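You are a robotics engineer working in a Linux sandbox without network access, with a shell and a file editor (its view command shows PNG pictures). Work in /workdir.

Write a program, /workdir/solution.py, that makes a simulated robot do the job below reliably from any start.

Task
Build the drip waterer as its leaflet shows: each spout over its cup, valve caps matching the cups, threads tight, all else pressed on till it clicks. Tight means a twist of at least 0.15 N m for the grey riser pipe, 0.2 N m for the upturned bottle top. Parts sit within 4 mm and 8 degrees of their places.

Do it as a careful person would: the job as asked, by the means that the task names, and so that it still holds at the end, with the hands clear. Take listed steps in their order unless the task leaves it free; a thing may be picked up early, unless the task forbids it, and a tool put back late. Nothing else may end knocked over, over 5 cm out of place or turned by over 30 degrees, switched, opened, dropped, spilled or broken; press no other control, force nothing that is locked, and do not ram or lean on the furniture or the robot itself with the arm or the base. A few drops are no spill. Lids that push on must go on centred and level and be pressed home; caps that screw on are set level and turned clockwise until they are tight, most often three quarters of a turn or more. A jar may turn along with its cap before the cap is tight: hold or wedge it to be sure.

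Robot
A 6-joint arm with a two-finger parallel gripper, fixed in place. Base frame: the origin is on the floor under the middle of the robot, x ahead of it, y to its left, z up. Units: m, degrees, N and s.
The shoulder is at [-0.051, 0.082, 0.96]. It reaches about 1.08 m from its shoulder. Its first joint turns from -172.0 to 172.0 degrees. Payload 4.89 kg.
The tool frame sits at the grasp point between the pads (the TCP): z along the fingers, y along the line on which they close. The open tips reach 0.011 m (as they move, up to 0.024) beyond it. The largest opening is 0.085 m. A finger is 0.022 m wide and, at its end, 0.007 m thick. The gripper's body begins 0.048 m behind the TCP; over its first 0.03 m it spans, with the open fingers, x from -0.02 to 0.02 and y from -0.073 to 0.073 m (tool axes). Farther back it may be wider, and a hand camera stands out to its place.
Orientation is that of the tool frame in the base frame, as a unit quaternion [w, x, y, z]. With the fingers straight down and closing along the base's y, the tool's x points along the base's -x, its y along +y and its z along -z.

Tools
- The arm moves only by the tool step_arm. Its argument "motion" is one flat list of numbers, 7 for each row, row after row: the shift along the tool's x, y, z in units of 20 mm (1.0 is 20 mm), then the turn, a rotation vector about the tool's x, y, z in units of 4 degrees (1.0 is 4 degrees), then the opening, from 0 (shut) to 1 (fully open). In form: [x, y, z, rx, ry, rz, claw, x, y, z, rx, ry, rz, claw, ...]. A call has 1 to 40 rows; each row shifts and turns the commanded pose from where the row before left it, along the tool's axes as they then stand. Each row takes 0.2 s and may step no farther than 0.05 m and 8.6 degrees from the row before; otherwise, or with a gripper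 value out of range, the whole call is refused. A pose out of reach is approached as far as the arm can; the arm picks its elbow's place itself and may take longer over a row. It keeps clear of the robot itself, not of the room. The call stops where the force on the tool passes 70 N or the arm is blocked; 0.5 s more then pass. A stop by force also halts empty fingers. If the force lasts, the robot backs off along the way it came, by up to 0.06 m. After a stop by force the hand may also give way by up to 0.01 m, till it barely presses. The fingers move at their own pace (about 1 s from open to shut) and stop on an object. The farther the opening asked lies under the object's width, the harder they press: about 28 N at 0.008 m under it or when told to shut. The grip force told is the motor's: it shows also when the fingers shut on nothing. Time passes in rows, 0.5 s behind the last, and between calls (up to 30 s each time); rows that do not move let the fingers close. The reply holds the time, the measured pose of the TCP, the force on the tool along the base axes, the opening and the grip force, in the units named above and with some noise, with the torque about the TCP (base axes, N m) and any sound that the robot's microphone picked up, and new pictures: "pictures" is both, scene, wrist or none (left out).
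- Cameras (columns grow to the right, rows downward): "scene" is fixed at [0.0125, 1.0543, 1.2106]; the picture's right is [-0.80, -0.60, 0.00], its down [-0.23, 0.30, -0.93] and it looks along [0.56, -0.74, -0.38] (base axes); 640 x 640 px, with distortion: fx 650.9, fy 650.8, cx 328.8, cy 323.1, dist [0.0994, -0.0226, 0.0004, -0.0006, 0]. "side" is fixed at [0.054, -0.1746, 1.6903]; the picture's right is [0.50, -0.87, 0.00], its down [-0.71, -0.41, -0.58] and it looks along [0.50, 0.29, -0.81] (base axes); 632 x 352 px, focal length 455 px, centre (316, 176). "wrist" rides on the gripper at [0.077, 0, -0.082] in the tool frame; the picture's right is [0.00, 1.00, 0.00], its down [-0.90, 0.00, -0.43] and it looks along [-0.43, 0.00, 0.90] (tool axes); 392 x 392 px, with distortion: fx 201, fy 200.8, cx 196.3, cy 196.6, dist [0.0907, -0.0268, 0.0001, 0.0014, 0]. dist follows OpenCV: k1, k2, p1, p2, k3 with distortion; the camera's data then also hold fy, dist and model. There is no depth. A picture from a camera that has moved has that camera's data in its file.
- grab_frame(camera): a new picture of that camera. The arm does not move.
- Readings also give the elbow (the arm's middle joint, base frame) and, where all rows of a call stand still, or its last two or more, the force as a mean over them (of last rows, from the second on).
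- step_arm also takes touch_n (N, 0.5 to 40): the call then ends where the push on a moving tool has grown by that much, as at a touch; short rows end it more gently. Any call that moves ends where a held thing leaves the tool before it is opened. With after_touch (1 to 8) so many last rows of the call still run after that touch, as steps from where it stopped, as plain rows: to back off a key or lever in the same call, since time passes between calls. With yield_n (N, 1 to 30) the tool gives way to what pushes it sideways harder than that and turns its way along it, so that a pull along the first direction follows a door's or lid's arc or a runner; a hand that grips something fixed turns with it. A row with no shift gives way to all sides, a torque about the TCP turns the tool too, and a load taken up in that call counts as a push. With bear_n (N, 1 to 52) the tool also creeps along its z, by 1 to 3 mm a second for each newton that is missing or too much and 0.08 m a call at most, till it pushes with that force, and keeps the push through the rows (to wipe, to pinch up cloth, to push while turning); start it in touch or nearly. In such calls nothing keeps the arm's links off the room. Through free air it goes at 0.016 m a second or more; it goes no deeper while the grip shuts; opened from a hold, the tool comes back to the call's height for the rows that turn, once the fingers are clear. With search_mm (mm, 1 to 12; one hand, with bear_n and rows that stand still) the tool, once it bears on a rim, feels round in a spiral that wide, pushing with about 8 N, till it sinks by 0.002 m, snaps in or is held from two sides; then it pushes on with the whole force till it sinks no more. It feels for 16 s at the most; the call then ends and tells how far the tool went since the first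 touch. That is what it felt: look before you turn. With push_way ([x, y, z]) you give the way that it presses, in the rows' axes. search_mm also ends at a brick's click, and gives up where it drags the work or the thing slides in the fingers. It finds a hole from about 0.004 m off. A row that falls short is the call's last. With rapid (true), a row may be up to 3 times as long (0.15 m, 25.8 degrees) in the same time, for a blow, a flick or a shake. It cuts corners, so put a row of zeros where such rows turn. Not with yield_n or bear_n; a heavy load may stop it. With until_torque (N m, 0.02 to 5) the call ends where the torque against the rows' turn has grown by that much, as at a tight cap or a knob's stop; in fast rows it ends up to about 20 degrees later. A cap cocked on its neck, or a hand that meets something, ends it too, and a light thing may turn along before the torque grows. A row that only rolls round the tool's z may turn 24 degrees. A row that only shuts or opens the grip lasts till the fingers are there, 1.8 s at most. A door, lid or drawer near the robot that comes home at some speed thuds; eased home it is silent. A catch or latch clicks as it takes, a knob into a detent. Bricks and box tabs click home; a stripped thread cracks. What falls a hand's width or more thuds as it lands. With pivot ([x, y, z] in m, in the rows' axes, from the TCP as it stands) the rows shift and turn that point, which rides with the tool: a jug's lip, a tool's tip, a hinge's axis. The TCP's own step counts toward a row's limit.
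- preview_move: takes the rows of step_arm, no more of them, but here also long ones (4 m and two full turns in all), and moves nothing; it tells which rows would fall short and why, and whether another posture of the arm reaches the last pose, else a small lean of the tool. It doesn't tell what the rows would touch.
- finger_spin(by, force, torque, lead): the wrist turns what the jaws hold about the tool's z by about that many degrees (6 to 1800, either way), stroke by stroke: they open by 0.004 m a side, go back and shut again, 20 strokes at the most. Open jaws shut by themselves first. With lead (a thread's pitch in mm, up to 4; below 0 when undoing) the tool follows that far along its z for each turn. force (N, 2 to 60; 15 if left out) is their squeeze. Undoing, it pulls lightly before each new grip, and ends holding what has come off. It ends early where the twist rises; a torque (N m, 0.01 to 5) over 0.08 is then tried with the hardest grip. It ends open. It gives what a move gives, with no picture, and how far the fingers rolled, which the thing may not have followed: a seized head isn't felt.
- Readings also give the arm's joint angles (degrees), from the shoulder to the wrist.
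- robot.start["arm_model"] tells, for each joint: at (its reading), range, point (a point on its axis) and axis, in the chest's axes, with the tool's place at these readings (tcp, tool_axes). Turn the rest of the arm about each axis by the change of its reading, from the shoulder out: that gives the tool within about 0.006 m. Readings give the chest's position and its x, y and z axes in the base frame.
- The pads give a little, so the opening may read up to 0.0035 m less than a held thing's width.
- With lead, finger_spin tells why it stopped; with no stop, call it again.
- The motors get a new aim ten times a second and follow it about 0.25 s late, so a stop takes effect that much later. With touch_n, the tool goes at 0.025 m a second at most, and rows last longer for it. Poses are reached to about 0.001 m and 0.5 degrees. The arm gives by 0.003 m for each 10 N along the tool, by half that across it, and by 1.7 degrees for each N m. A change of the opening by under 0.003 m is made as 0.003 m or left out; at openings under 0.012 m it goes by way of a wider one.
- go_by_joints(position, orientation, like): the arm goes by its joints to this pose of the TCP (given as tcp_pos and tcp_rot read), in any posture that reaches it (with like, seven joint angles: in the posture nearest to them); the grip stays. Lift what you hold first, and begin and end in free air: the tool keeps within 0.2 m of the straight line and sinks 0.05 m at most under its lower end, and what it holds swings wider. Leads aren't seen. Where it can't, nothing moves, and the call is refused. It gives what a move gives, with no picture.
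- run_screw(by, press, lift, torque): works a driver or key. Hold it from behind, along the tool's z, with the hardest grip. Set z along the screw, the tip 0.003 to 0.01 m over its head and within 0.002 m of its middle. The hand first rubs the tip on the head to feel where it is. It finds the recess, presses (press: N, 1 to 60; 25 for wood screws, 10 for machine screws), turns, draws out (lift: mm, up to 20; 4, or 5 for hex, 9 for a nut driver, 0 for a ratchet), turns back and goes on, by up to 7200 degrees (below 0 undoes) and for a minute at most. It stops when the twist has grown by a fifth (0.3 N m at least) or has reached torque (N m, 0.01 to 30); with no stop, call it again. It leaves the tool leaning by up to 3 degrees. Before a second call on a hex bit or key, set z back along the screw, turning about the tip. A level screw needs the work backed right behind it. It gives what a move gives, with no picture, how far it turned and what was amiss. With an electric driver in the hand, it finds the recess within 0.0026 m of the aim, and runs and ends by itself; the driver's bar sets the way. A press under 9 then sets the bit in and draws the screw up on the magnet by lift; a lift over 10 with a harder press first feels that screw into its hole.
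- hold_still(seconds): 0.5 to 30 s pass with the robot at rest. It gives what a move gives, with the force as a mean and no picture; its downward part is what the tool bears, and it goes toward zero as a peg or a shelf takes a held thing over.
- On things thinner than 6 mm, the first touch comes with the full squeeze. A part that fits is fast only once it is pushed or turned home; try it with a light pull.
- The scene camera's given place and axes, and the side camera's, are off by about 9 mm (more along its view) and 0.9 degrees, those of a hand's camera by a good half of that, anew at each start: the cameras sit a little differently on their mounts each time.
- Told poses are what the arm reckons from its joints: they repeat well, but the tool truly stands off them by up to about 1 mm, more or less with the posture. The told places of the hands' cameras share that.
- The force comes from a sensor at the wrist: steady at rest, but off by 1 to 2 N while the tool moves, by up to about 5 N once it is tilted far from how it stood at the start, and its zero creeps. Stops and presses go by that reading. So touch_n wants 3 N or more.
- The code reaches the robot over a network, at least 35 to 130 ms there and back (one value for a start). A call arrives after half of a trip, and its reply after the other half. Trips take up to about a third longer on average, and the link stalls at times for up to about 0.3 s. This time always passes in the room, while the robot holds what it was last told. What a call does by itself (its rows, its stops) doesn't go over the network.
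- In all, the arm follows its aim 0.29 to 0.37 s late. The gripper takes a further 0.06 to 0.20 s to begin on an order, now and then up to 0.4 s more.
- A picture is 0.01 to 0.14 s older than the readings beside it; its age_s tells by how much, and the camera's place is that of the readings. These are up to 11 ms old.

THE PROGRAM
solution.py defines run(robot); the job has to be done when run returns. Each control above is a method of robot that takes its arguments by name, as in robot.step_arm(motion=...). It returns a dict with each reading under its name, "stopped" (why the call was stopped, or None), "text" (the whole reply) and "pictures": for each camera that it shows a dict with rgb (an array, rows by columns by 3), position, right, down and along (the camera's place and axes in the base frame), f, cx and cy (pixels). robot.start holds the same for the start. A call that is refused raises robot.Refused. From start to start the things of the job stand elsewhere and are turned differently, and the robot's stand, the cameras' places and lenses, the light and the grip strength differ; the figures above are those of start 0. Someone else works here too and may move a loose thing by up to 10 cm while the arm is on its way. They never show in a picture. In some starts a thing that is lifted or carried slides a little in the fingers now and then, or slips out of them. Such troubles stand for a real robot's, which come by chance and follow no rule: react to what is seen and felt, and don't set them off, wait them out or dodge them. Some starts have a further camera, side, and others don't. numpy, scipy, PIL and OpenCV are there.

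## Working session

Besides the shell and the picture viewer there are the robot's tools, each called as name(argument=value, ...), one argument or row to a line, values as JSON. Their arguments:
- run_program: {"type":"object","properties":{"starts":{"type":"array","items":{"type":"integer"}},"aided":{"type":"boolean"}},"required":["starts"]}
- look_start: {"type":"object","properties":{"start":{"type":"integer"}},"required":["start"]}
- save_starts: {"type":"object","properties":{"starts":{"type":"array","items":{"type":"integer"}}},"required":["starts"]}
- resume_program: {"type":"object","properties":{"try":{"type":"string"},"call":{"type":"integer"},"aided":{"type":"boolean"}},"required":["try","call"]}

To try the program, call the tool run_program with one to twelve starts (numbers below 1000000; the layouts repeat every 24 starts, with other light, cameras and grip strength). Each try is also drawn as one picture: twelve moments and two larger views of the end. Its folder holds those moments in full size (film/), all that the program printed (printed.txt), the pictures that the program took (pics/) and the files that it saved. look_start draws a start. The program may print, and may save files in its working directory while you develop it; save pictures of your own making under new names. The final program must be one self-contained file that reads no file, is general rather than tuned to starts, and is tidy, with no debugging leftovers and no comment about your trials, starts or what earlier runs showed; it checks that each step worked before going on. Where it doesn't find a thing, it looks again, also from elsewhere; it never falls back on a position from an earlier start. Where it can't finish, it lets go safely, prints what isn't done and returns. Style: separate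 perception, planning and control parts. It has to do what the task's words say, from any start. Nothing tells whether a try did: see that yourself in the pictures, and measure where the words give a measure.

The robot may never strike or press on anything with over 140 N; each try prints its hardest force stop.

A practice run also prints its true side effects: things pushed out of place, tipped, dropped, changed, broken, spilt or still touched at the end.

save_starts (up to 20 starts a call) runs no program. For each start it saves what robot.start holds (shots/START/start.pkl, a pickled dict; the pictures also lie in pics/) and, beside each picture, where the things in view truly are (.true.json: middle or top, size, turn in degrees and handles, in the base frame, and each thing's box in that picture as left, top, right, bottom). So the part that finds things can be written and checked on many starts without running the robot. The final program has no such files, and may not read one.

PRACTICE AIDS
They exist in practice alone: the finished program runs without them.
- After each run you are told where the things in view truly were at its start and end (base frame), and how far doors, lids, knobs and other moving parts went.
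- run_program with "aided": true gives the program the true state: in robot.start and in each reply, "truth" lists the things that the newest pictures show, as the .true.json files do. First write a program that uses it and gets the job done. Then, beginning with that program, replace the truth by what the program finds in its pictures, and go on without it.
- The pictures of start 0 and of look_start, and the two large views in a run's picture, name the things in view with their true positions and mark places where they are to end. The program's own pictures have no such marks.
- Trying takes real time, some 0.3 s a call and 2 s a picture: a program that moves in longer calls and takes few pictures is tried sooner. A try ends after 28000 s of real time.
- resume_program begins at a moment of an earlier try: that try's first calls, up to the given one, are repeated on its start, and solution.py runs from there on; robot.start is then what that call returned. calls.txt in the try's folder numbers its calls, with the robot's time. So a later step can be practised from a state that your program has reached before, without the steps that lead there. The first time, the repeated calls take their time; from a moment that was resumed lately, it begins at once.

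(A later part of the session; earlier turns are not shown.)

```bash
cd /workdir && cat src/h_skills.py
```

```text
def probes(capture, reach=(0.006, 0.003)):
    """Offsets across and along the fingers' line whose captures cover an ellipse, the likeliest first."""
    grid = np.array([(i + j % 2 / 2, 0.866 * j) for i in range(-4, 5) for j in range(-3, 4)]) * 1.7 * capture
    spread = np.linalg.norm(grid / reach, axis=1)
    return grid[np.argsort(spread, kind="stable")][:(spread < 1).sum()]


class Hand:
    """Moves through the known scene and handles the parts, with a check on each step."""

    def __init__(self, arm, planner):
        self.arm, self.planner, self.scene = arm, planner, planner.scene
        self.part, self.hold, self.origin = None, None, None
        self.width = self.tare = 0.0

    def move(self, poses, **options):
        """Follows the poses and tells whether it got to their end. A lost part is reckoned to be straight below."""
        finished = self.arm.follow(poses, **options)
        part = self.part
        if part is not None:
            part.pose = self.arm.pose @ self.hold
            if self.arm.opening < 0.5 * self.width or "left the tool" in str(self.arm.reading["stopped"]):
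                part.pose = shift(*(part.centre - apply(self.origin, part.kind.centre))[:2]) @ self.origin
                self.part = None
                raise Trouble("it slipped out of the fingers")
        return finished

    def go(self, end, step=0.02):
        """A short straight move through free air."""
        if not self.move(line(self.arm.aim, end, step) + [end]):
            raise Trouble("the arm was stopped")

    def feel(self, end, force, step=0.0015):
        """A slow straight move; tells whether it ended at a touch."""
        return not self.move(line(self.arm.aim, end, step), touch_n=force)

    def space(self, opening):
        return Space(self.planner.obstacles(self.part), opening, self.part, self.hold)

    def travel(self, end, opening=None):
        """Goes to the pose by a clear way, if there is one."""
        low = self.part is not None and all(thing.pose is not None for thing in self.scene.things)
        floor = self.scene.level + (CARRY_HEIGHT if low else TRAVEL_HEIGHT)
        for path in itertools.islice(self.space(opening or self.arm.opening).routes(self.arm.aim, end, floor), 5):
            if self.arm.reaches(path):
                self.arm.asked = opening or self.arm.asked
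                if not self.move(path + [end]):
                    raise Trouble("the arm was stopped on its way")
                return True
        return False

    def reach_one_of(self, options, pose_of, tries=8):
        """Travels to the first of the options that there is a way to, and gives that option."""
        for option in itertools.islice(options, tries):
            if self.travel(*pose_of(option)):
                return option
        raise Trouble("the arm finds no way there")

    def close_on(self, part, tool, width):
        """Goes in along the fingers and shuts them on the part."""
        self.go(tool @ shift(z=min((inverse(tool) @ self.arm.aim)[2, 3], 0)))
        self.tare = self.arm.reading["ft_force"][2]
        blocked = self.feel(tool, 8, step=0.005)
        self.width = 0.0 if blocked else self.arm.grip(0)
        DEBUG("gripped", round(self.width, 4), width)
        leeway = 0.002 + 0.04 * width
        if not -leeway - part.kind.taper < self.width - width < leeway:
            part.missed.append(tool)
            raise Trouble("the fingers met something" if blocked else "the fingers did not get hold of it")
        self.part, self.hold, self.origin, part.in_vain = part, inverse(tool) @ part.pose, part.pose, 0

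    def lift(self):
        """Raises the held part till it is well clear of what it stood on or in."""
        space, poses = self.space(self.width), [raised(self.arm.aim, share * LIFT) for share in (0.5, 0.67, 0.83, 1)]
        self.go(next((pose for pose in poses if space.hand_gaps(pose).min(initial=1) > 0.012), poses[-1]), step=0.01)

    def is_jammed(self):
        """Whether the weight shows that the held part has brought the rack or the base along."""
        DEBUG("weight", self.part.name, round(self.tare - self.arm.reading["ft_force"][2], 1))
        return self.tare - self.arm.reading["ft_force"][2] > (2.5 if self.part.kind is SPOUT else 6)

    def lift_off(self):
        """Lifts the part that was just taken. A spout that jams is rocked loose; what stays fast is set back."""
        part, start, foot = self.part, self.arm.aim, shift(*apply(self.part.pose, 0.008 * Z))
        self.lift()
        if part.kind is SPOUT and self.is_jammed():
            top = self.arm.aim
            self.go(start, step=0.003)
            tilts = [turn(apply(turn(Z, 45 * i), X), min(i, 4, 35 - i)) for i in range(36)]
            self.move([raised(foot, 0.0004 * i) @ tilt @ inverse(foot) @ start for i, tilt in enumerate(tilts)])
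            self.go(top, step=0.01)
        if self.is_jammed():
            self.go(start, step=0.003)
            self.release()
            part.missed.append(start)
            raise Trouble("it does not come loose")

    def release(self, opening=None):
        self.arm.grip(opening or self.width + RELEASE)
        self.part = None

    def back_off(self):
        self.go(self.arm.aim @ shift(z=-BACK_OFF), step=0.012)

    def let_go(self):
        self.release()
        self.back_off()

    def drag(self, thing, tool, width, way):
        """Takes hold of a large thing and slides it over the table."""
        self.close_on(thing, tool, width)
        self.part = None
        self.feel(shift(*way) @ tool, 35, step=0.003)
        thing.pose = shift(*(self.arm.pose - tool)[:2, 3]) @ thing.pose
        self.let_go()

    def down(self):
        """The way down in the tool's axes."""
        return [float(v) for v in -self.arm.aim[2, :3]]

    def touch_down(self, tool, joint):
        """Lowers the held part towards that pose till it touches, and gives the height at which it did."""
        self.go(raised(tool, self.arm.aim[2, 3] - tool[2, 3]), step=0.01)
        self.feel(raised(tool, -0.003), joint.force, step=0.001)
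        DEBUG("lowered", ((self.arm.pose - tool)[:3, 3] * 1000).round(1), self.arm.reading["ft_force"])
        return self.arm.pose[2, 3] - tool[2, 3]

    def rise(self, height):
        self.go(raised(self.arm.aim, height), step=0.01)

    def lower(self, tool, joint, tries):
        """Lowers the held part onto its seat, trying round about where it meets a rim; tells whether it slid on.

        A touch beside the seat tells how far the part has slid in the fingers. It comes first at a thread, which
        takes its part in by little, and else only after a miss.
        """
        if joint.fixing != "screw":
            if self.touch_down(tool, joint) < joint.play:
                return True
            self.rise(joint.entry + 0.002)
        sideways = unit(tool[:3, 1] * [1, 1, 0])
        slide = np.clip(self.touch_down(shift(*joint.rim * sideways) @ tool, joint) - joint.entry, -0.003, 0.02)
        if joint.fixing == "screw" or slide > 0.002:
            self.hold, tool = inverse(raised(tool, slide)) @ tool @ self.hold, raised(tool, slide)
        for across, aside in probes(joint.capture)[:tries]:
            self.rise(tool[2, 3] + joint.entry + 0.005 - self.arm.aim[2, 3])
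            if self.touch_down(shift(*across * np.cross(sideways, Z) + aside * sideways) @ tool, joint) < joint.play:
                return True
        return False

    def push_home(self):
        """Pushes down ever harder until there is a click."""
        for force in (22, 40):
            if not self.arm.clicked:
                self.feel(raised(self.arm.aim, -0.008 - 0.0003 * force), force)
                DEBUG("pushed", force, self.arm.pose[:3, 3].round(4), self.arm.sounds)
        if not self.arm.clicked:
            self.move([self.arm.aim] * 8, bear_n=52, push_way=self.down())
            DEBUG("borne", self.arm.pose[:3, 3].round(4), self.arm.sounds, self.arm.reading["ft_force"])
            self.move([self.arm.aim] * 5, bear_n=2, push_way=self.down())

    def press(self, part):
        """Presses the part home with the shut fingertips."""
        self.arm.grip(0)
        self.arm.sounds.clear()
        _, tool = self.reach_one_of(self.planner.pressings(part), lambda option: [raised(option[1], 0.012)])
        if not self.feel(raised(tool, -0.008), 5):
            raise Trouble("it is not there to be pressed")
        DEBUG("top", ((self.arm.pose - tool)[:3, 3] * 1000).round(1))
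        self.push_home()
        self.go(raised(tool, 0.03), step=0.01)

    def screw(self, part, seat):
        """Turns the part clockwise, stroke by stroke, until it is tight; a cocked thread is undone and begun anew."""
        strokes, opening = self.planner.strokes(part)
        if len(strokes) < 4:
            raise Trouble("there is no room to turn it")
        self.reach_one_of([strokes[0]], lambda tool: [tool @ shift(z=-BACK_OFF), opening])
        if self.feel(strokes[0], 5, step=0.005):
            raise Trouble("the fingers met something")
        count = int(np.ceil(MOST_TURNING / STROKE_STEP / (len(strokes) - 1)))
        tight = any(self.stroke(part, strokes, opening) for _ in range(count))
        home = part.pose[2, 3] - seat[2, 3] < 0.004
        if tight and not home:
            for _ in range(count // 3):
                self.stroke(part, strokes[::-1], opening, undoing=True)
        self.back_off()
        if not (tight and home):
            raise Trouble("its thread is cocked" if tight else "it does not get tight")

    def twist(self, part):
        """The reading of the torque about the part's axis."""
        lever = (self.arm.pose - part.pose)[:3, 3]
        return self.arm.reading["torque"][2] + np.cross(lever, self.arm.reading["ft_force"])[2]

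    def stroke(self, part, tools, opening, undoing=False):
        """Grips the part at the first of the poses and turns it through them; tells whether it got tight."""
        def nearest():
            return int(np.argmin([gap(tool, self.arm.aim)[1] for tool in tools]))

        if nearest():
            self.move([*tools[nearest()::-1], tools[0]])
        unloaded, enough = self.twist(part), part.joint.torque + 0.05
        if abs(self.arm.grip(0) - part.kind.grips[0][1]) > 0.006:
            raise Trouble("the fingers did not get hold of it")
        start, most = self.arm.pose[2, 3], -np.inf
        for limit in [0.6] if undoing else [0.08, 0.1, 0.12, 0.14]:
            if most > unloaded + enough or nearest() > len(tools) - 3:
                break
            ahead = [raised(tool, self.arm.aim[2, 3] - tool[2, 3]) for tool in tools[nearest() + 1:]]
            stopped = not self.move(ahead, bear_n=2 if undoing else 5, push_way=self.down(), until_torque=limit)
            if stopped and not undoing:
                most = self.tighten(part, unloaded, (len(tools) - 1 - nearest()) * STROKE_STEP)
        DEBUG("stroke", nearest(), "lean", round(angle_between(tools[0][:3, 2], -Z)), round((start - self.arm.pose[2, 3]) * 1000, 1), "over seat", round((part.pose - self.scene.goal(part))[2, 3] * 1000 - (start - self.arm.pose[2, 3]) * 1000, 1), round(unloaded, 2), self.arm.reading["torque"], self.arm.reading["ft_force"])
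        part.pose = raised(part.pose, self.arm.pose[2, 3] - start)
        self.arm.grip(opening)
        DEBUG("twist", round(most - unloaded, 2), round(most - self.twist(part), 2))
        return most > max(unloaded, self.twist(part)) + enough

    def tighten(self, part, unloaded, room):
        """Turns on in small steps till the twist is well over the thread's need, or stays low; gives its highest."""
        axis, aim, twists = shift(*part.pose[:3, 3]), self.arm.aim, [0.0]
        for angle in range(2, room + 1, 2):
            self.move([axis @ turn(Z, -angle) @ inverse(axis) @ aim] * 2)
            twists.append(self.twist(part) - unloaded)
            if twists[-1] > part.joint.torque + 0.09 or (len(twists) > 6 and max(twists[-4:]) < 0.085):
                break
        DEBUG("twists", np.round(twists, 2))
        return unloaded + max(twists)


class Scout:
    """Takes the camera to where it sees a thing, and keeps the scene up to date."""

    def __init__(self, hand):
        self.hand, self.arm, self.planner, self.scene = hand, hand.arm, hand.planner, hand.scene
        self.camera = Camera(self.arm.reading["pictures"]["wrist"])

    def look(self):
        return View(self.camera, self.arm.photograph(), self.arm.opening)

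    def look_at(self, thing, target, distance, wishes):
        """A view of the target for each wish of (yaw, pitch) that can be met more or less."""
        views = []
        for wish in wishes:
            fresh = (tool for tool in self.planner.viewpoints(thing, target, distance, *wish)
                     if all(gap(tool, view.tool)[1] > 25 for view in views))
            if any(self.hand.travel(tool) for tool in itertools.islice(fresh, 8)):
                views.append(self.look())
        return views

    def look_from(self, tools):
        """Views from poses high over everything."""
        views = []
        for tool in tools:
            path = swing(self.arm.aim, tool)
            if path is not None and self.arm.reaches(path):
                self.hand.move(path + [tool])
                views.append(self.look())
        return views

    def sweep(self, height, across=(0.3, 0.6)):
        """Views of the whole table, in rows along it."""
        (x0, y0), (x1, y1) = self.scene.low, self.scene.high
        views, space = [], self.hand.space(MAX_OPENING)
        for share in across:
            row = np.linspace(y0 + 0.12, y1 - 0.12, int((y1 - y0) / 0.7 / height))
            for y in row if self.arm.aim[1, 3] < row.mean() else row[::-1]:
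                tools = (flat(*(1 - pull) * np.array([x0 + share * (x1 - x0), y]), self.scene.level + height + rise)
                         @ FLIP @ turn(Y, -3) for rise in (0, 0.14) for pull in (0, 0.08, 0.16))
                if any(space.gaps(tool).min() > 0.02 and self.hand.travel(tool) for tool in tools):
                    views.append(self.look())
        return views

    def find_table(self):
        self.arm.grip(MAX_OPENING)
        height = max(self.arm.aim[2, 3], SHOULDER[2] + 0.12)
        self.hand.go(raised(self.arm.aim, height - self.arm.aim[2, 3]))
        for bearings in ((60, 30, 0, -30), (-60, -15, 15, 45, 90)):
            views = self.look_from(flat(*SHOULDER[:2], height, bearing) @ shift(0.46) @ FLIP @ turn(Y, 5)
                                   for bearing in bearings)
            if self.scene.find_table(views, np.arange(0.4, SHOULDER[2], 0.02)):
                return views
        raise Trouble("the table is not to be seen")

    def survey(self):
        """Finds the table and all things on it, and calibrates the camera's mount on the base."""
        scene, base = self.scene, self.scene.base
        views = self.find_table()
        for across in ((0.3, 0.6), (0.45, 0.8)):
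            views += self.sweep(0.34, across)
            if scene.find_base(views):
                break
        else:
            raise Trouble("the base is not to be seen")
        scene.settle(scene.leaflet, scene.search(scene.leaflet, scene.plan_view(views, 0.006)))
        views += self.look_at(base, base.centre, 0.31, ((-110, 0), (-55, -15), (0, -30), (0, 15), (55, -15), (110, 0)))
        if not scene.calibrate(views):
            raise Trouble("the pictures of the base do not agree")
        scene.find_things(views)
        for thing in scene.things:
            if thing.quality < thing.kind.sure and not scene.is_on_rack(thing):
                with contextlib.suppress(Trouble):
                    self.locate(thing)

    def inspect(self, thing, pose, upset=False):
        """Looks closely at where the thing is thought to be, and gives the best fit thereabouts with its views."""
        centre, distance = apply(pose, thing.kind.centre), max(0.22, 0.1 + thing.kind.radius)
        views = self.look_at(thing, centre, distance, ((-70, -15), (70, -15), (0, 0)))
        row = self.scene.refine(thing, pose, views, upset)
        DEBUG("confirm", thing.name, round(row[0], 2), "moved", (row[1][:3, 3] - pose[:3, 3]).round(4), ERR(thing, row[1]))
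        return row

    def search_plans(self, thing, views):
        """Maps to search in: round where the thing last was, then of the whole table, from new views as needed."""
        cell = 0.006 if thing.kind.radius > 0.1 else 0.003
        if thing.pose is not None:
            around = thing.centre
            yield self.scene.plan_view(views, cell, around, 0.15)
            wider = self.look_at(thing, around, 0.36, ((0, 0), (-100, 0), (100, 0)))
            yield self.scene.plan_view(wider, cell, around, 0.3)
        yield self.scene.plan_view(self.sweep(0.34), cell)
        yield self.scene.plan_view(self.sweep(0.2, (0.25, 0.55, 0.8)), cell)

    def sightings(self, thing):
        """Close looks at the places where the thing may be: first where it was, then wherever the pictures suggest."""
        scene, views, empty = self.scene, [], []
        if thing.pose is not None:
            row = self.inspect(thing, thing.pose, thing.upset)
            views = row[2]
            yield row
        if scene.is_on_rack(thing):
            before = thing.pose
            with contextlib.suppress(Trouble):
                self.locate(scene.rack)
            if apart(SPOUT, before, thing.pose) > 0.002:
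                yield self.inspect(thing, thing.pose, thing.upset)
        for plan in self.search_plans(thing, views):
            for _ in range(2):
                quality, pose, _ = scene.search(thing, plan, empty, upset=True)
                DEBUG("searched for", thing.name, round(quality, 2), None if pose is None else pose[:3, 2:].T.round(3).tolist())
                if quality < 0.2:
                    break
                row = self.inspect(thing, pose, upset=True)
                yield row
                nearby = scene.plan_view(row[2], plan.cell, apply(pose, thing.kind.centre), thing.kind.radius + 0.04)
                yield scene.search(thing, nearby, upset=True)
                empty.append(thing.kind.solids.moved(pose).grown(0.01))

    def locate(self, thing):
        """Finds the thing; where no sighting is sure, the best one has to do."""
        rows = []
        for row in self.sightings(thing):
            if self.scene.settle(thing, row, thing.kind.sure):
                return
            rows.append(row)
        if not rows or not self.scene.settle(thing, max(rows, key=first), 0.3):
            thing.pose = thing.pose if thing is self.scene.base else None
            raise Trouble("it is not to be found")

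    def finds_seated(self, part):
        """Locates the part and tells whether it is on its seat. If it is only near that, the base may have shifted."""
        scene = self.scene
        self.locate(part)
        if not scene.is_seated(part, part.pose) and (part.clicked or gap(part.pose, scene.goal(part))[0] < 0.04):
            self.locate(scene.base)
        return scene.is_seated(part, part.pose)

    def look_elsewhere(self, part):
        """Searches the rest of the table for a part that can't be got hold of, for it may have been mistaken."""
        plan = self.scene.plan_view(self.sweep(0.34), 0.003)
        quality, pose, _ = self.scene.search(part, plan, [part.solids.grown(0.03)], upset=True)
        DEBUG("elsewhere", part.name, round(quality, 2), ERR(part, pose))
        if quality > 0.3:
            self.scene.settle(part, self.inspect(part, pose, upset=True), part.kind.sure)

    def still_there(self, thing, view):
        """The thing's pose as this view has it, or None if it is no longer where it was."""
        pose = self.scene.checked(thing, view)
        DEBUG("check", thing.name, None if pose is None else ((pose - thing.pose)[:3, 3] * 1000).round(1), ERR(thing, pose))
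        return pose

    def notices_slide(self, view):
        """Whether the view shows that a held spout has moved in the fingers; the hold is then put right."""
        hand = self.hand
        watched = hand.part.kind is SPOUT and faces_camera(hand.hold)
        pose = slid_spout(view.tool @ hand.hold, view) if watched else None
        if pose is not None:
            hand.part.pose, hand.hold = pose, inverse(view.tool) @ pose
        return pose is not None

    def sees_in_place(self, part):
        """Whether the part shows at its place, from here or else from close by. A cup's handle needs the latter."""
        if not part.name.endswith("cup") and self.still_there(part, self.look()) is not None:
            return True
        return self.confirms(part, self.inspect(part, part.pose))

    def confirms(self, part, row):
        return row[0] > 0.25 and self.scene.is_seated(part, row[1])

    def review(self):
        """Looks the waterer over, and unmarks the parts that show to be out of their places."""
        scene, base = self.scene, self.scene.base
        views = self.look_at(base, base.centre + 0.05 * Z, 0.32, ((-90, -15), (0, -15), (90, -15)))
        if not scene.settle(base, scene.refine(base, base.pose, views), BASE.sure):
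            self.locate(base)
        covered = [part.beneath for part in scene.parts if part.fixed]
        for part in scene.parts:
            near = scene.views_of(part, part.pose, views) if part.fixed and part not in covered else []
            if near and not self.confirms(part, scene.try_pose(part, part.pose, near)):
                DEBUG("doubt", part.name, round(scene.try_pose(part, part.pose, near)[0], 2))
                part.fixed = self.confirms(part, self.inspect(part, part.pose))
```

```bash
cd /workdir && cat dev/wp.py; awk '$2>950 && $2<1120 && $4=="grab_frame"{printf "%s(%s) ", $1,$2}' runs/052_start234/calls.txt; echo; echo; awk '$2>100 && $2<1150 && $4=="grab_frame"{printf "%s(%s) ", $1,$2}' runs/052_start239/calls.txt
```

```text
# wp.py RUN START call,call,..|a-b [cols] [size]: raw wrist pictures of a run
import sys,cv2,numpy as np,glob
r='/workdir/runs/%03d_start%s/'%(int(sys.argv[1]),sys.argv[2]); cols=int(sys.argv[4]) if len(sys.argv)>4 else 4; S=int(sys.argv[5]) if len(sys.argv)>5 else 300
files=sorted(glob.glob(r+'pics/*_wrist.png'),key=lambda f:int(f.split('/')[-1].split('_')[0]))[1:]
calls=[(int(l.split()[0]),float(l.split()[1])) for l in open(r+'calls.txt') if 'grab_frame' in l]; assert len(files)==len(calls),(len(files),len(calls))
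if '-' in sys.argv[3]:
    a,b=map(int,sys.argv[3].split('-')); ks=[k for k,c in enumerate(calls) if a<=c[0]<=b]
else: ks=[min(range(len(calls)),key=lambda k:abs(calls[k][0]-int(c))) for c in sys.argv[3].split(',')]
ims=[]
for k in ks:
    im=cv2.resize(cv2.imread(files[k]),(S,S),interpolation=cv2.INTER_AREA if S<392 else cv2.INTER_CUBIC)
    cv2.putText(im,'#%d %ds'%calls[k],(4,16),0,0.5,(0,255,255),2); ims.append(im)
ims+=[ims[0]*0]*(-len(ims)%cols)
cv2.imwrite('/workdir/v/a.png',np.vstack([np.hstack(ims[i:i+cols]) for i in range(0,len(ims),cols)]))
540(991.2) 543(994.3) 546(999.4) 549(1002.4) 552(1008.8) 559(1021.5) 565(1036.4) 568(1039.8) 571(1044.8) 574(1047.8) 577(1050.3) 584(1063.2) 

71(115.2) 74(121.1) 77(124.9) 80(129.4) 83(134.5) 86(137.6) 89(142.4) 96(158.8) 103(175.2) 106(180.2) 109(183.3) 113(189.1) 116(194.2) 119(197.3) 122(201.6) 125(207.5) 128(211.3) 131(214.9) 138(224.0) 168(279.1) 172(289.7) 175(296.0) 178(300.4) 215(367.4) 218(372.5) 221(375.6) 225(381.4) 228(386.5) 231(389.5) 234(393.9) 237(399.7) 240(403.6) 243(407.4) 250(416.9) 280(470.4) 284(480.9) 287(487.2) 290(491.6) 338(574.4) 394(682.4) 397(687.5) 400(690.5) 403(695.5) 411(715.1) 418(730.9) 421(736.0) 424(739.1) 428(745.1) 431(750.2) 434(753.2) 437(760.1) 440(765.3) 443(768.3) 446(772.7) 449(778.6) 452(782.5) 455(786.1) 462(795.3) 492(851.1) 496(861.7) 499(868.0) 502(872.4) 550(956.0) 606(1065.1) 609(1070.2) 612(1073.2) 615(1078.2) 623(1097.8) 630(1113.6) 633(1118.6) 636(1121.7) 639(1126.0) 642(1131.1) 645(1134.1) 648(1139.0) 
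```

```bash
cd /workdir && python dev/wp.py 52 234 540-568 4 320 && cp v/a.png v/b.png && python dev/wp.py 52 239 89,96,103,106,109,113,116,119,138,168,172,175,178,215,218,221 4 330
```

```text
(no output)
```

View /workdir/v/b.png

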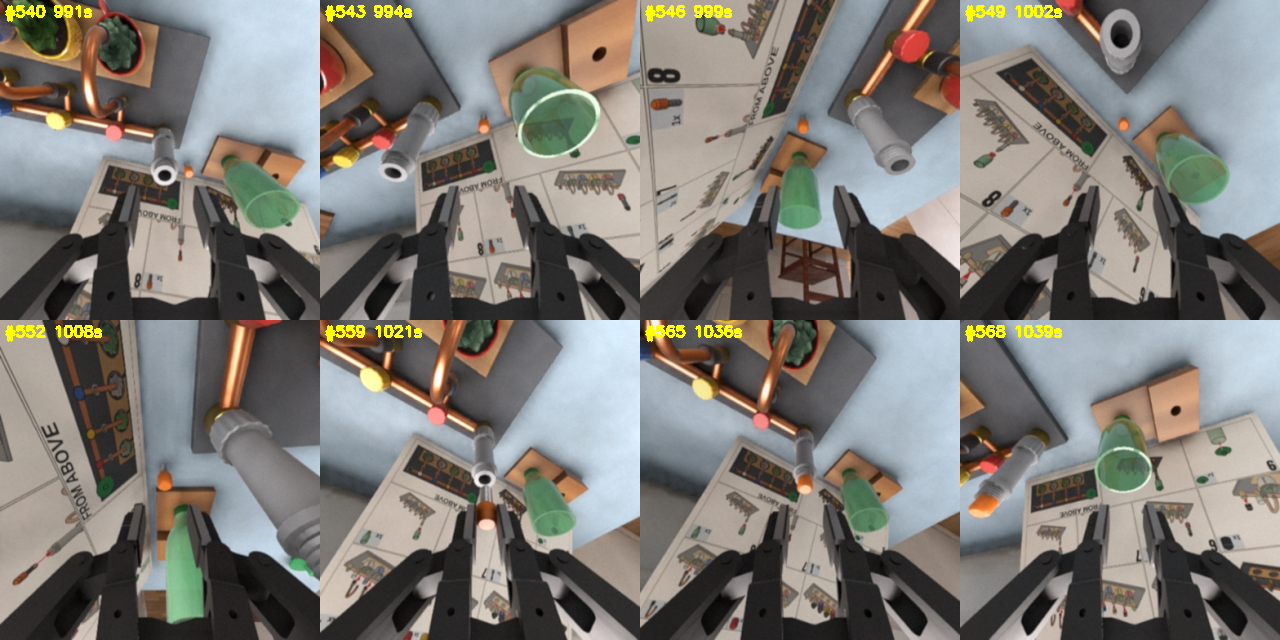

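View /workdir/v/a.png

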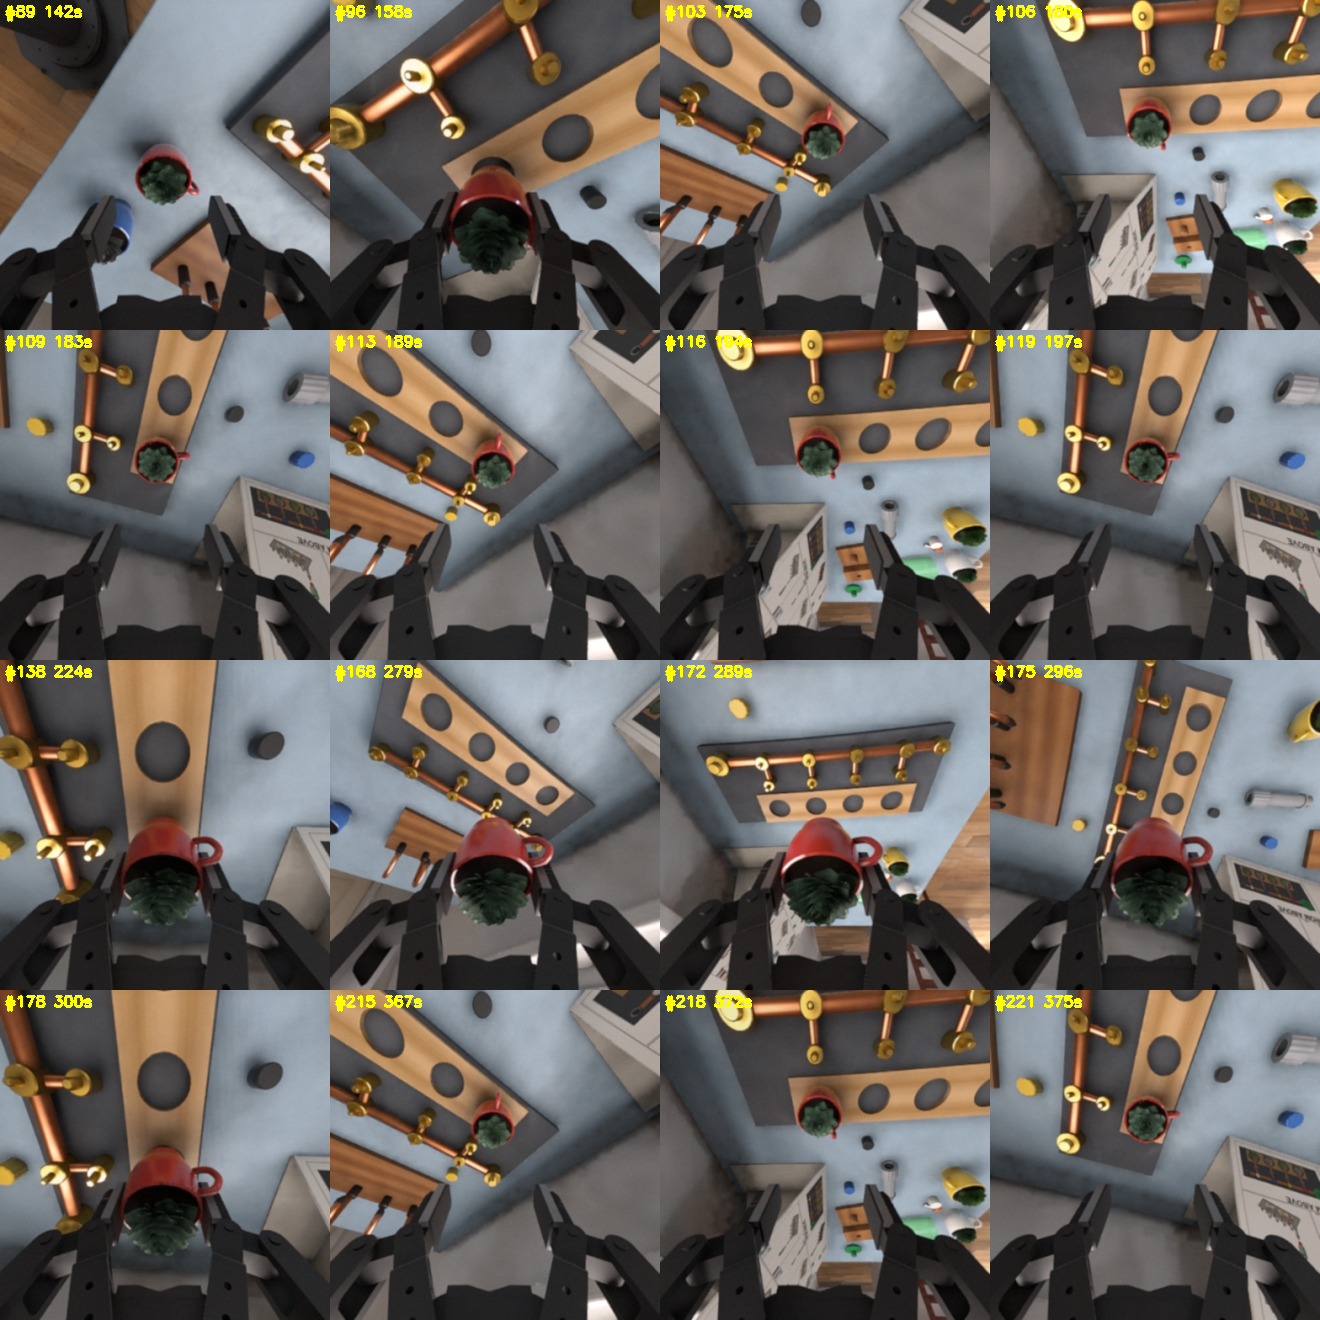

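```bash
cd /workdir && cat dev/m.py; cat dev/hooks.py; cat dev/seed.py
```

```text
import sys,pickle,glob,time; sys.path.insert(0,'/workdir'); sys.path.insert(0,'/workdir/dev')
SRC=sorted(glob.glob('/workdir/src/*.py'),key=lambda f:f.replace('a2_','az_').replace('/a_','/aa_'))
exec(compile(''.join(open(f).read() for f in SRC),'all','exec'))
np.set_printoptions(precision=4,suppress=True,linewidth=200)
LOGS={int(f.split('start')[1].split('/')[0]):f for f in glob.glob('/workdir/runs/01[67]_start*/log.pkl')}
def load(f):
    L=pickle.load(open(LOGS.get(f,f),'rb')); cam=Camera(L[0][2]); V=[]; T={}
    for tag,d,p,t in L:
        v=View(cam,p,d['opening']); v.tag=tag; v.truth=t; V.append(v)
        for x in t or []: T[(x['name'],tuple(x['centre']))]=x
    return cam,V,list(T.values())
def tile(ims,cols,f='v/a.png'):
    h=max(i.shape[0] for i in ims); w=max(i.shape[1] for i in ims)
    M=np.zeros(((len(ims)+cols-1)//cols*h,cols*w,3),np.uint8)
    for k,i in enumerate(ims): M[k//cols*h:k//cols*h+i.shape[0],k%cols*w:k%cols*w+i.shape[1]]=i
    cv2.imwrite('/workdir/'+f,M)
def draw(v,P,scale=3,crop=None,at=None):
    im=cv2.resize(v.rgb[...,::-1],None,fx=scale,fy=scale,interpolation=cv2.INTER_CUBIC)
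    uv=v.project(P) if len(P) else np.zeros((0,2))
    for u in (uv+0.5)*scale-0.5:
        if abs(u).max()<5000: cv2.circle(im,(int(round(u[0])),int(round(u[1]))),1,(255,0,255),-1)
    if crop:
        m=(((np.median(uv,0) if at is None else v.project(np.array([at]))[0])+.5)*scale).astype(int); im=cv2.copyMakeBorder(im,crop,crop,crop,crop,0); m=np.clip(m,0,int(392*scale)); im=im[m[1]:m[1]+2*crop,m[0]:m[0]+2*crop]
    return im
def true_pose(t):
    n=t['name']; c=np.array(t['centre'])
    if 'cup' in n: return flat(c[0],c[1],0.72,t['yaw'])@shift(-0.009)
    if 'spout' in n: return flat(c[0],c[1],0.732,t['yaw']-90)@shift(-0.0285)
    if t['tilt']>4: 
        P=turn(Z,t['yaw'])@turn(Y,t['tilt']); return shift(*c)@P@shift(0,0,-(0.055 if 'pipe' in n else 0.0205))
    return flat(c[0],c[1],t['foot_top_z'][0],t['yaw'])
def DEBUG(*a):
    if VERB: print('   ',*a)
VERB=False; STATE={}
def truth_for(th,T):
    key={'riser pipe':'pipe','base':'base','strainer':'strainer','drain cap':'drain'}.get(th.name)
    if th.name.endswith('cup'): key=th.name.split()[0]+' succ'
    if 'valve' in th.name: key=th.name
    if 'spout' in th.name and 'rack' not in th.name: key='spout'
    c=[t for t in T if key and key in t['name']]
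    if not c or th.pose is None: return None
    return min((true_pose(t) for t in c),key=lambda P:np.linalg.norm(P[:3,3]-th.pose[:3,3]))
def err(th,T):
    P=truth_for(th,T)
    if P is None: return ''
    return ' err %s tilt %.1f yaw %.1f'%(np.round((th.centre-apply(P,th.kind.centre))*1000,1),angle_between(P[:3,2],th.pose[:3,2]),0 if th.kind.symmetric else wrap(heading(th.pose[:3,0])-heading(P[:3,0])))
def overlay(sc,v,scale=2):
    P=[apply(t.pose,outline(t.kind,t.pose,v,sc.solids(t))[0]) for t in sc.things if t.pose is not None]
    im=cv2.resize(v.rgb[...,::-1],None,fx=scale,fy=scale,interpolation=cv2.INTER_CUBIC)
    for u in np.round((v.project(np.concatenate(P))+0.5)*scale-0.5).astype(int):
        if 0<=u.min() and u.max()<392*scale: im[u[1],u[0]]=(255,0,255)
    return im
def loadrun(n,start=None):
    f=glob.glob('/workdir/runs/%03d_start%s/log.pkl'%(n,'*' if start is None else start))[0]
    L=pickle.load(open(f,'rb')); cam=Camera(L[0]['picture'])
    for e in L: e['view']=View(cam,e['picture'],e['opening'])
    cam.correction=L[-1]['correction']
    return cam,L
def scene_of(e):
    sc=Scene(); sc.level,sc.low,sc.high=e['table']
    for t,p in zip(sc.things,e['poses']): t.pose=p
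    return sc
def named(sc,n): return [t for t in sc.things if t.name==n][0]
def ERR(*a): return ''
def rawrun(n,start):
    """views of a final-build run by call number (opening guessed open unless given later)"""
    import json
    r='/workdir/runs/%03d_start%d/'%(n,start)
    files=sorted(glob.glob(r+'pics/*_wrist.png'),key=lambda f:int(f.split('/')[-1].split('_')[0]))[1:]
    calls=[int(l.split()[0]) for l in open(r+'calls.txt') if 'grab_frame' in l]
    P={}
    for c,f in zip(calls,files): P[c]=dict(json.load(open(f[:-3]+'json')),file=f)
    def pic(c): return dict(P[c],rgb=cv2.imread(P[c]['file'])[...,::-1].copy())
    return calls,pic
def resurvey(calls,pic,n):
    cam=Camera(pic(calls[0])); V=[View(cam,pic(c),0.085) for c in calls[:n]]; sc=Scene()
    sc.find_table(V[:4],np.arange(0.4,0.96,0.02)); sc.find_base(V[:n-6]); sc.settle(sc.leaflet,sc.search(sc.leaflet,sc.plan_view(V[:n-6],0.006)))
    sc.calibrate(V); sc.find_things(V); return cam,V,sc


# ---- development hooks
import pickle, time, traceback
np.set_printoptions(precision=4, suppress=True, linewidth=250, legacy='1.25')
LOG, TRUTH, STATE, MAXPICS = [], [], {}, 420
OUT = open('debug.txt', 'w', buffering=1); say = print
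def print(*a): say(*a, file=OUT)
def DEBUG(*a): print('  %.0fs #%d' % (STATE['job'].arm.reading['time_s'], STATE['calls']), *a)
def SNAP(scout):
    if STATE['aided']: scout.look()
def true_centre(thing, pose):
    n = thing.name
    key = {'riser pipe': 'pipe', 'drain cap': 'drain', 'bottle top': 'bottle'}.get(n, n)
    if n.endswith('cup'): key = n.split()[0] + ' succ'
    if n.endswith('spout'): key = 'spout'
    c = [t for t in TRUTH if key in t['name']]
    mine = apply(pose, {'succ': [0.009, 0, 0.037], 'spout': [0.0285, 0, 0.055], 'base': [0, 0, 0.029]}.get(key.split()[-1], thing.kind.centre))
    return (min(c, key=lambda t: np.linalg.norm(t['centre'] - mine)) if c else None), mine
def ERR(thing, pose):
    if pose is None: return 'NONE'
    t, mine = true_centre(thing, pose)
    if t is None: return ''
    yaw = '' if thing.kind.symmetric else ' yaw %.1f' % wrap(heading(pose[:3, 0]) - t['yaw'] + 90 * (thing.kind is SPOUT))
    return 'ERR %s tilt %.0f/%d%s' % (((mine - t['centre']) * 1000).round(1), angle_between(pose[:3, 2], Z), t['tilt'], yaw)
class Spy:
    def __init__(s, robot): s.r, s.start, s.Refused = robot, robot.start, robot.Refused
    def __getattr__(s, name):
        def call(**k):
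            r = getattr(s.r, name)(**k); STATE['calls'] += 1
            if name == 'grab_frame':
                TRUTH[:] = r.get('truth') or []; j = STATE['job']
                if len(LOG) > MAXPICS: raise KeyboardInterrupt
                import sys
                f = sys._getframe(); names = []
                while f: names.append(f.f_code.co_name); f = f.f_back
                LOG.append(dict(call=STATE['calls'], by=names[3:7], picture=r['pictures']['wrist'], opening=j.arm.opening, truth=list(TRUTH), poses=[t.pose for t in j.scene.things],
                                correction=j.scout.camera.correction, hold=j.hand.hold, held=j.hand.part and j.hand.part.name, table=(j.scene.level, j.scene.low, j.scene.high)))
            elif name == 'preview_move':
                if 'short' in r['text']: DEBUG('PREVIEW', r['text'][:200])
            else:
                extra = [l for l in r['text'].splitlines() if l.split(':')[0] not in ('time_s', 'tcp_pos', 'tcp_rot', 'ft_force', 'torque', 'opening', 'finger_force', 'joint angles', 'elbow', 'chest position', 'chest axes', 'mean force') and not l.startswith('joints allow') and 'changed by as much' not in l]
                if extra: DEBUG('TEXT', ' | '.join(extra)[:300])
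            return r
        return call
def run(robot):
    t0 = time.time(); STATE.update(calls=0, aided='truth' in robot.start)
    job = STATE['job'] = Job(Spy(robot))
    try: job.run()
    except BaseException: print(traceback.format_exc())
    pickle.dump(LOG, open('log.pkl', 'wb'))
    for f in (print, say): f('END', [p.name for p in job.scene.parts if not p.fixed], 'robot %.0fs real %.0fs cpu %.0fs pics %d' % (job.arm.reading['time_s'], time.time() - t0, time.process_time(), len(LOG)))
# seed.py RUN START: prints a function that seeds a job with the scene of that run's first survey
exec(open('/workdir/dev/m.py').read())
calls,pic=rawrun(int(sys.argv[1]),int(sys.argv[2]))
cam,V,sc=resurvey(calls,pic,sum(c<=62 for c in calls))
print('\n\ndef seed(job):')
print('    sc = job.scene; sc.level, sc.low, sc.high = %r, np.array(%r), np.array(%r)'%(float(sc.level),sc.low.tolist(),sc.high.tolist()))
print('    job.scout.camera.correction = np.array(%r)'%cam.correction.tolist())
print('    for t, p in zip(sc.things, %r): t.pose = None if p is None else np.array(p)'%[None if t.pose is None else t.pose.tolist() for t in sc.things])
print('    job.arm.asked = job.arm.opening')
```

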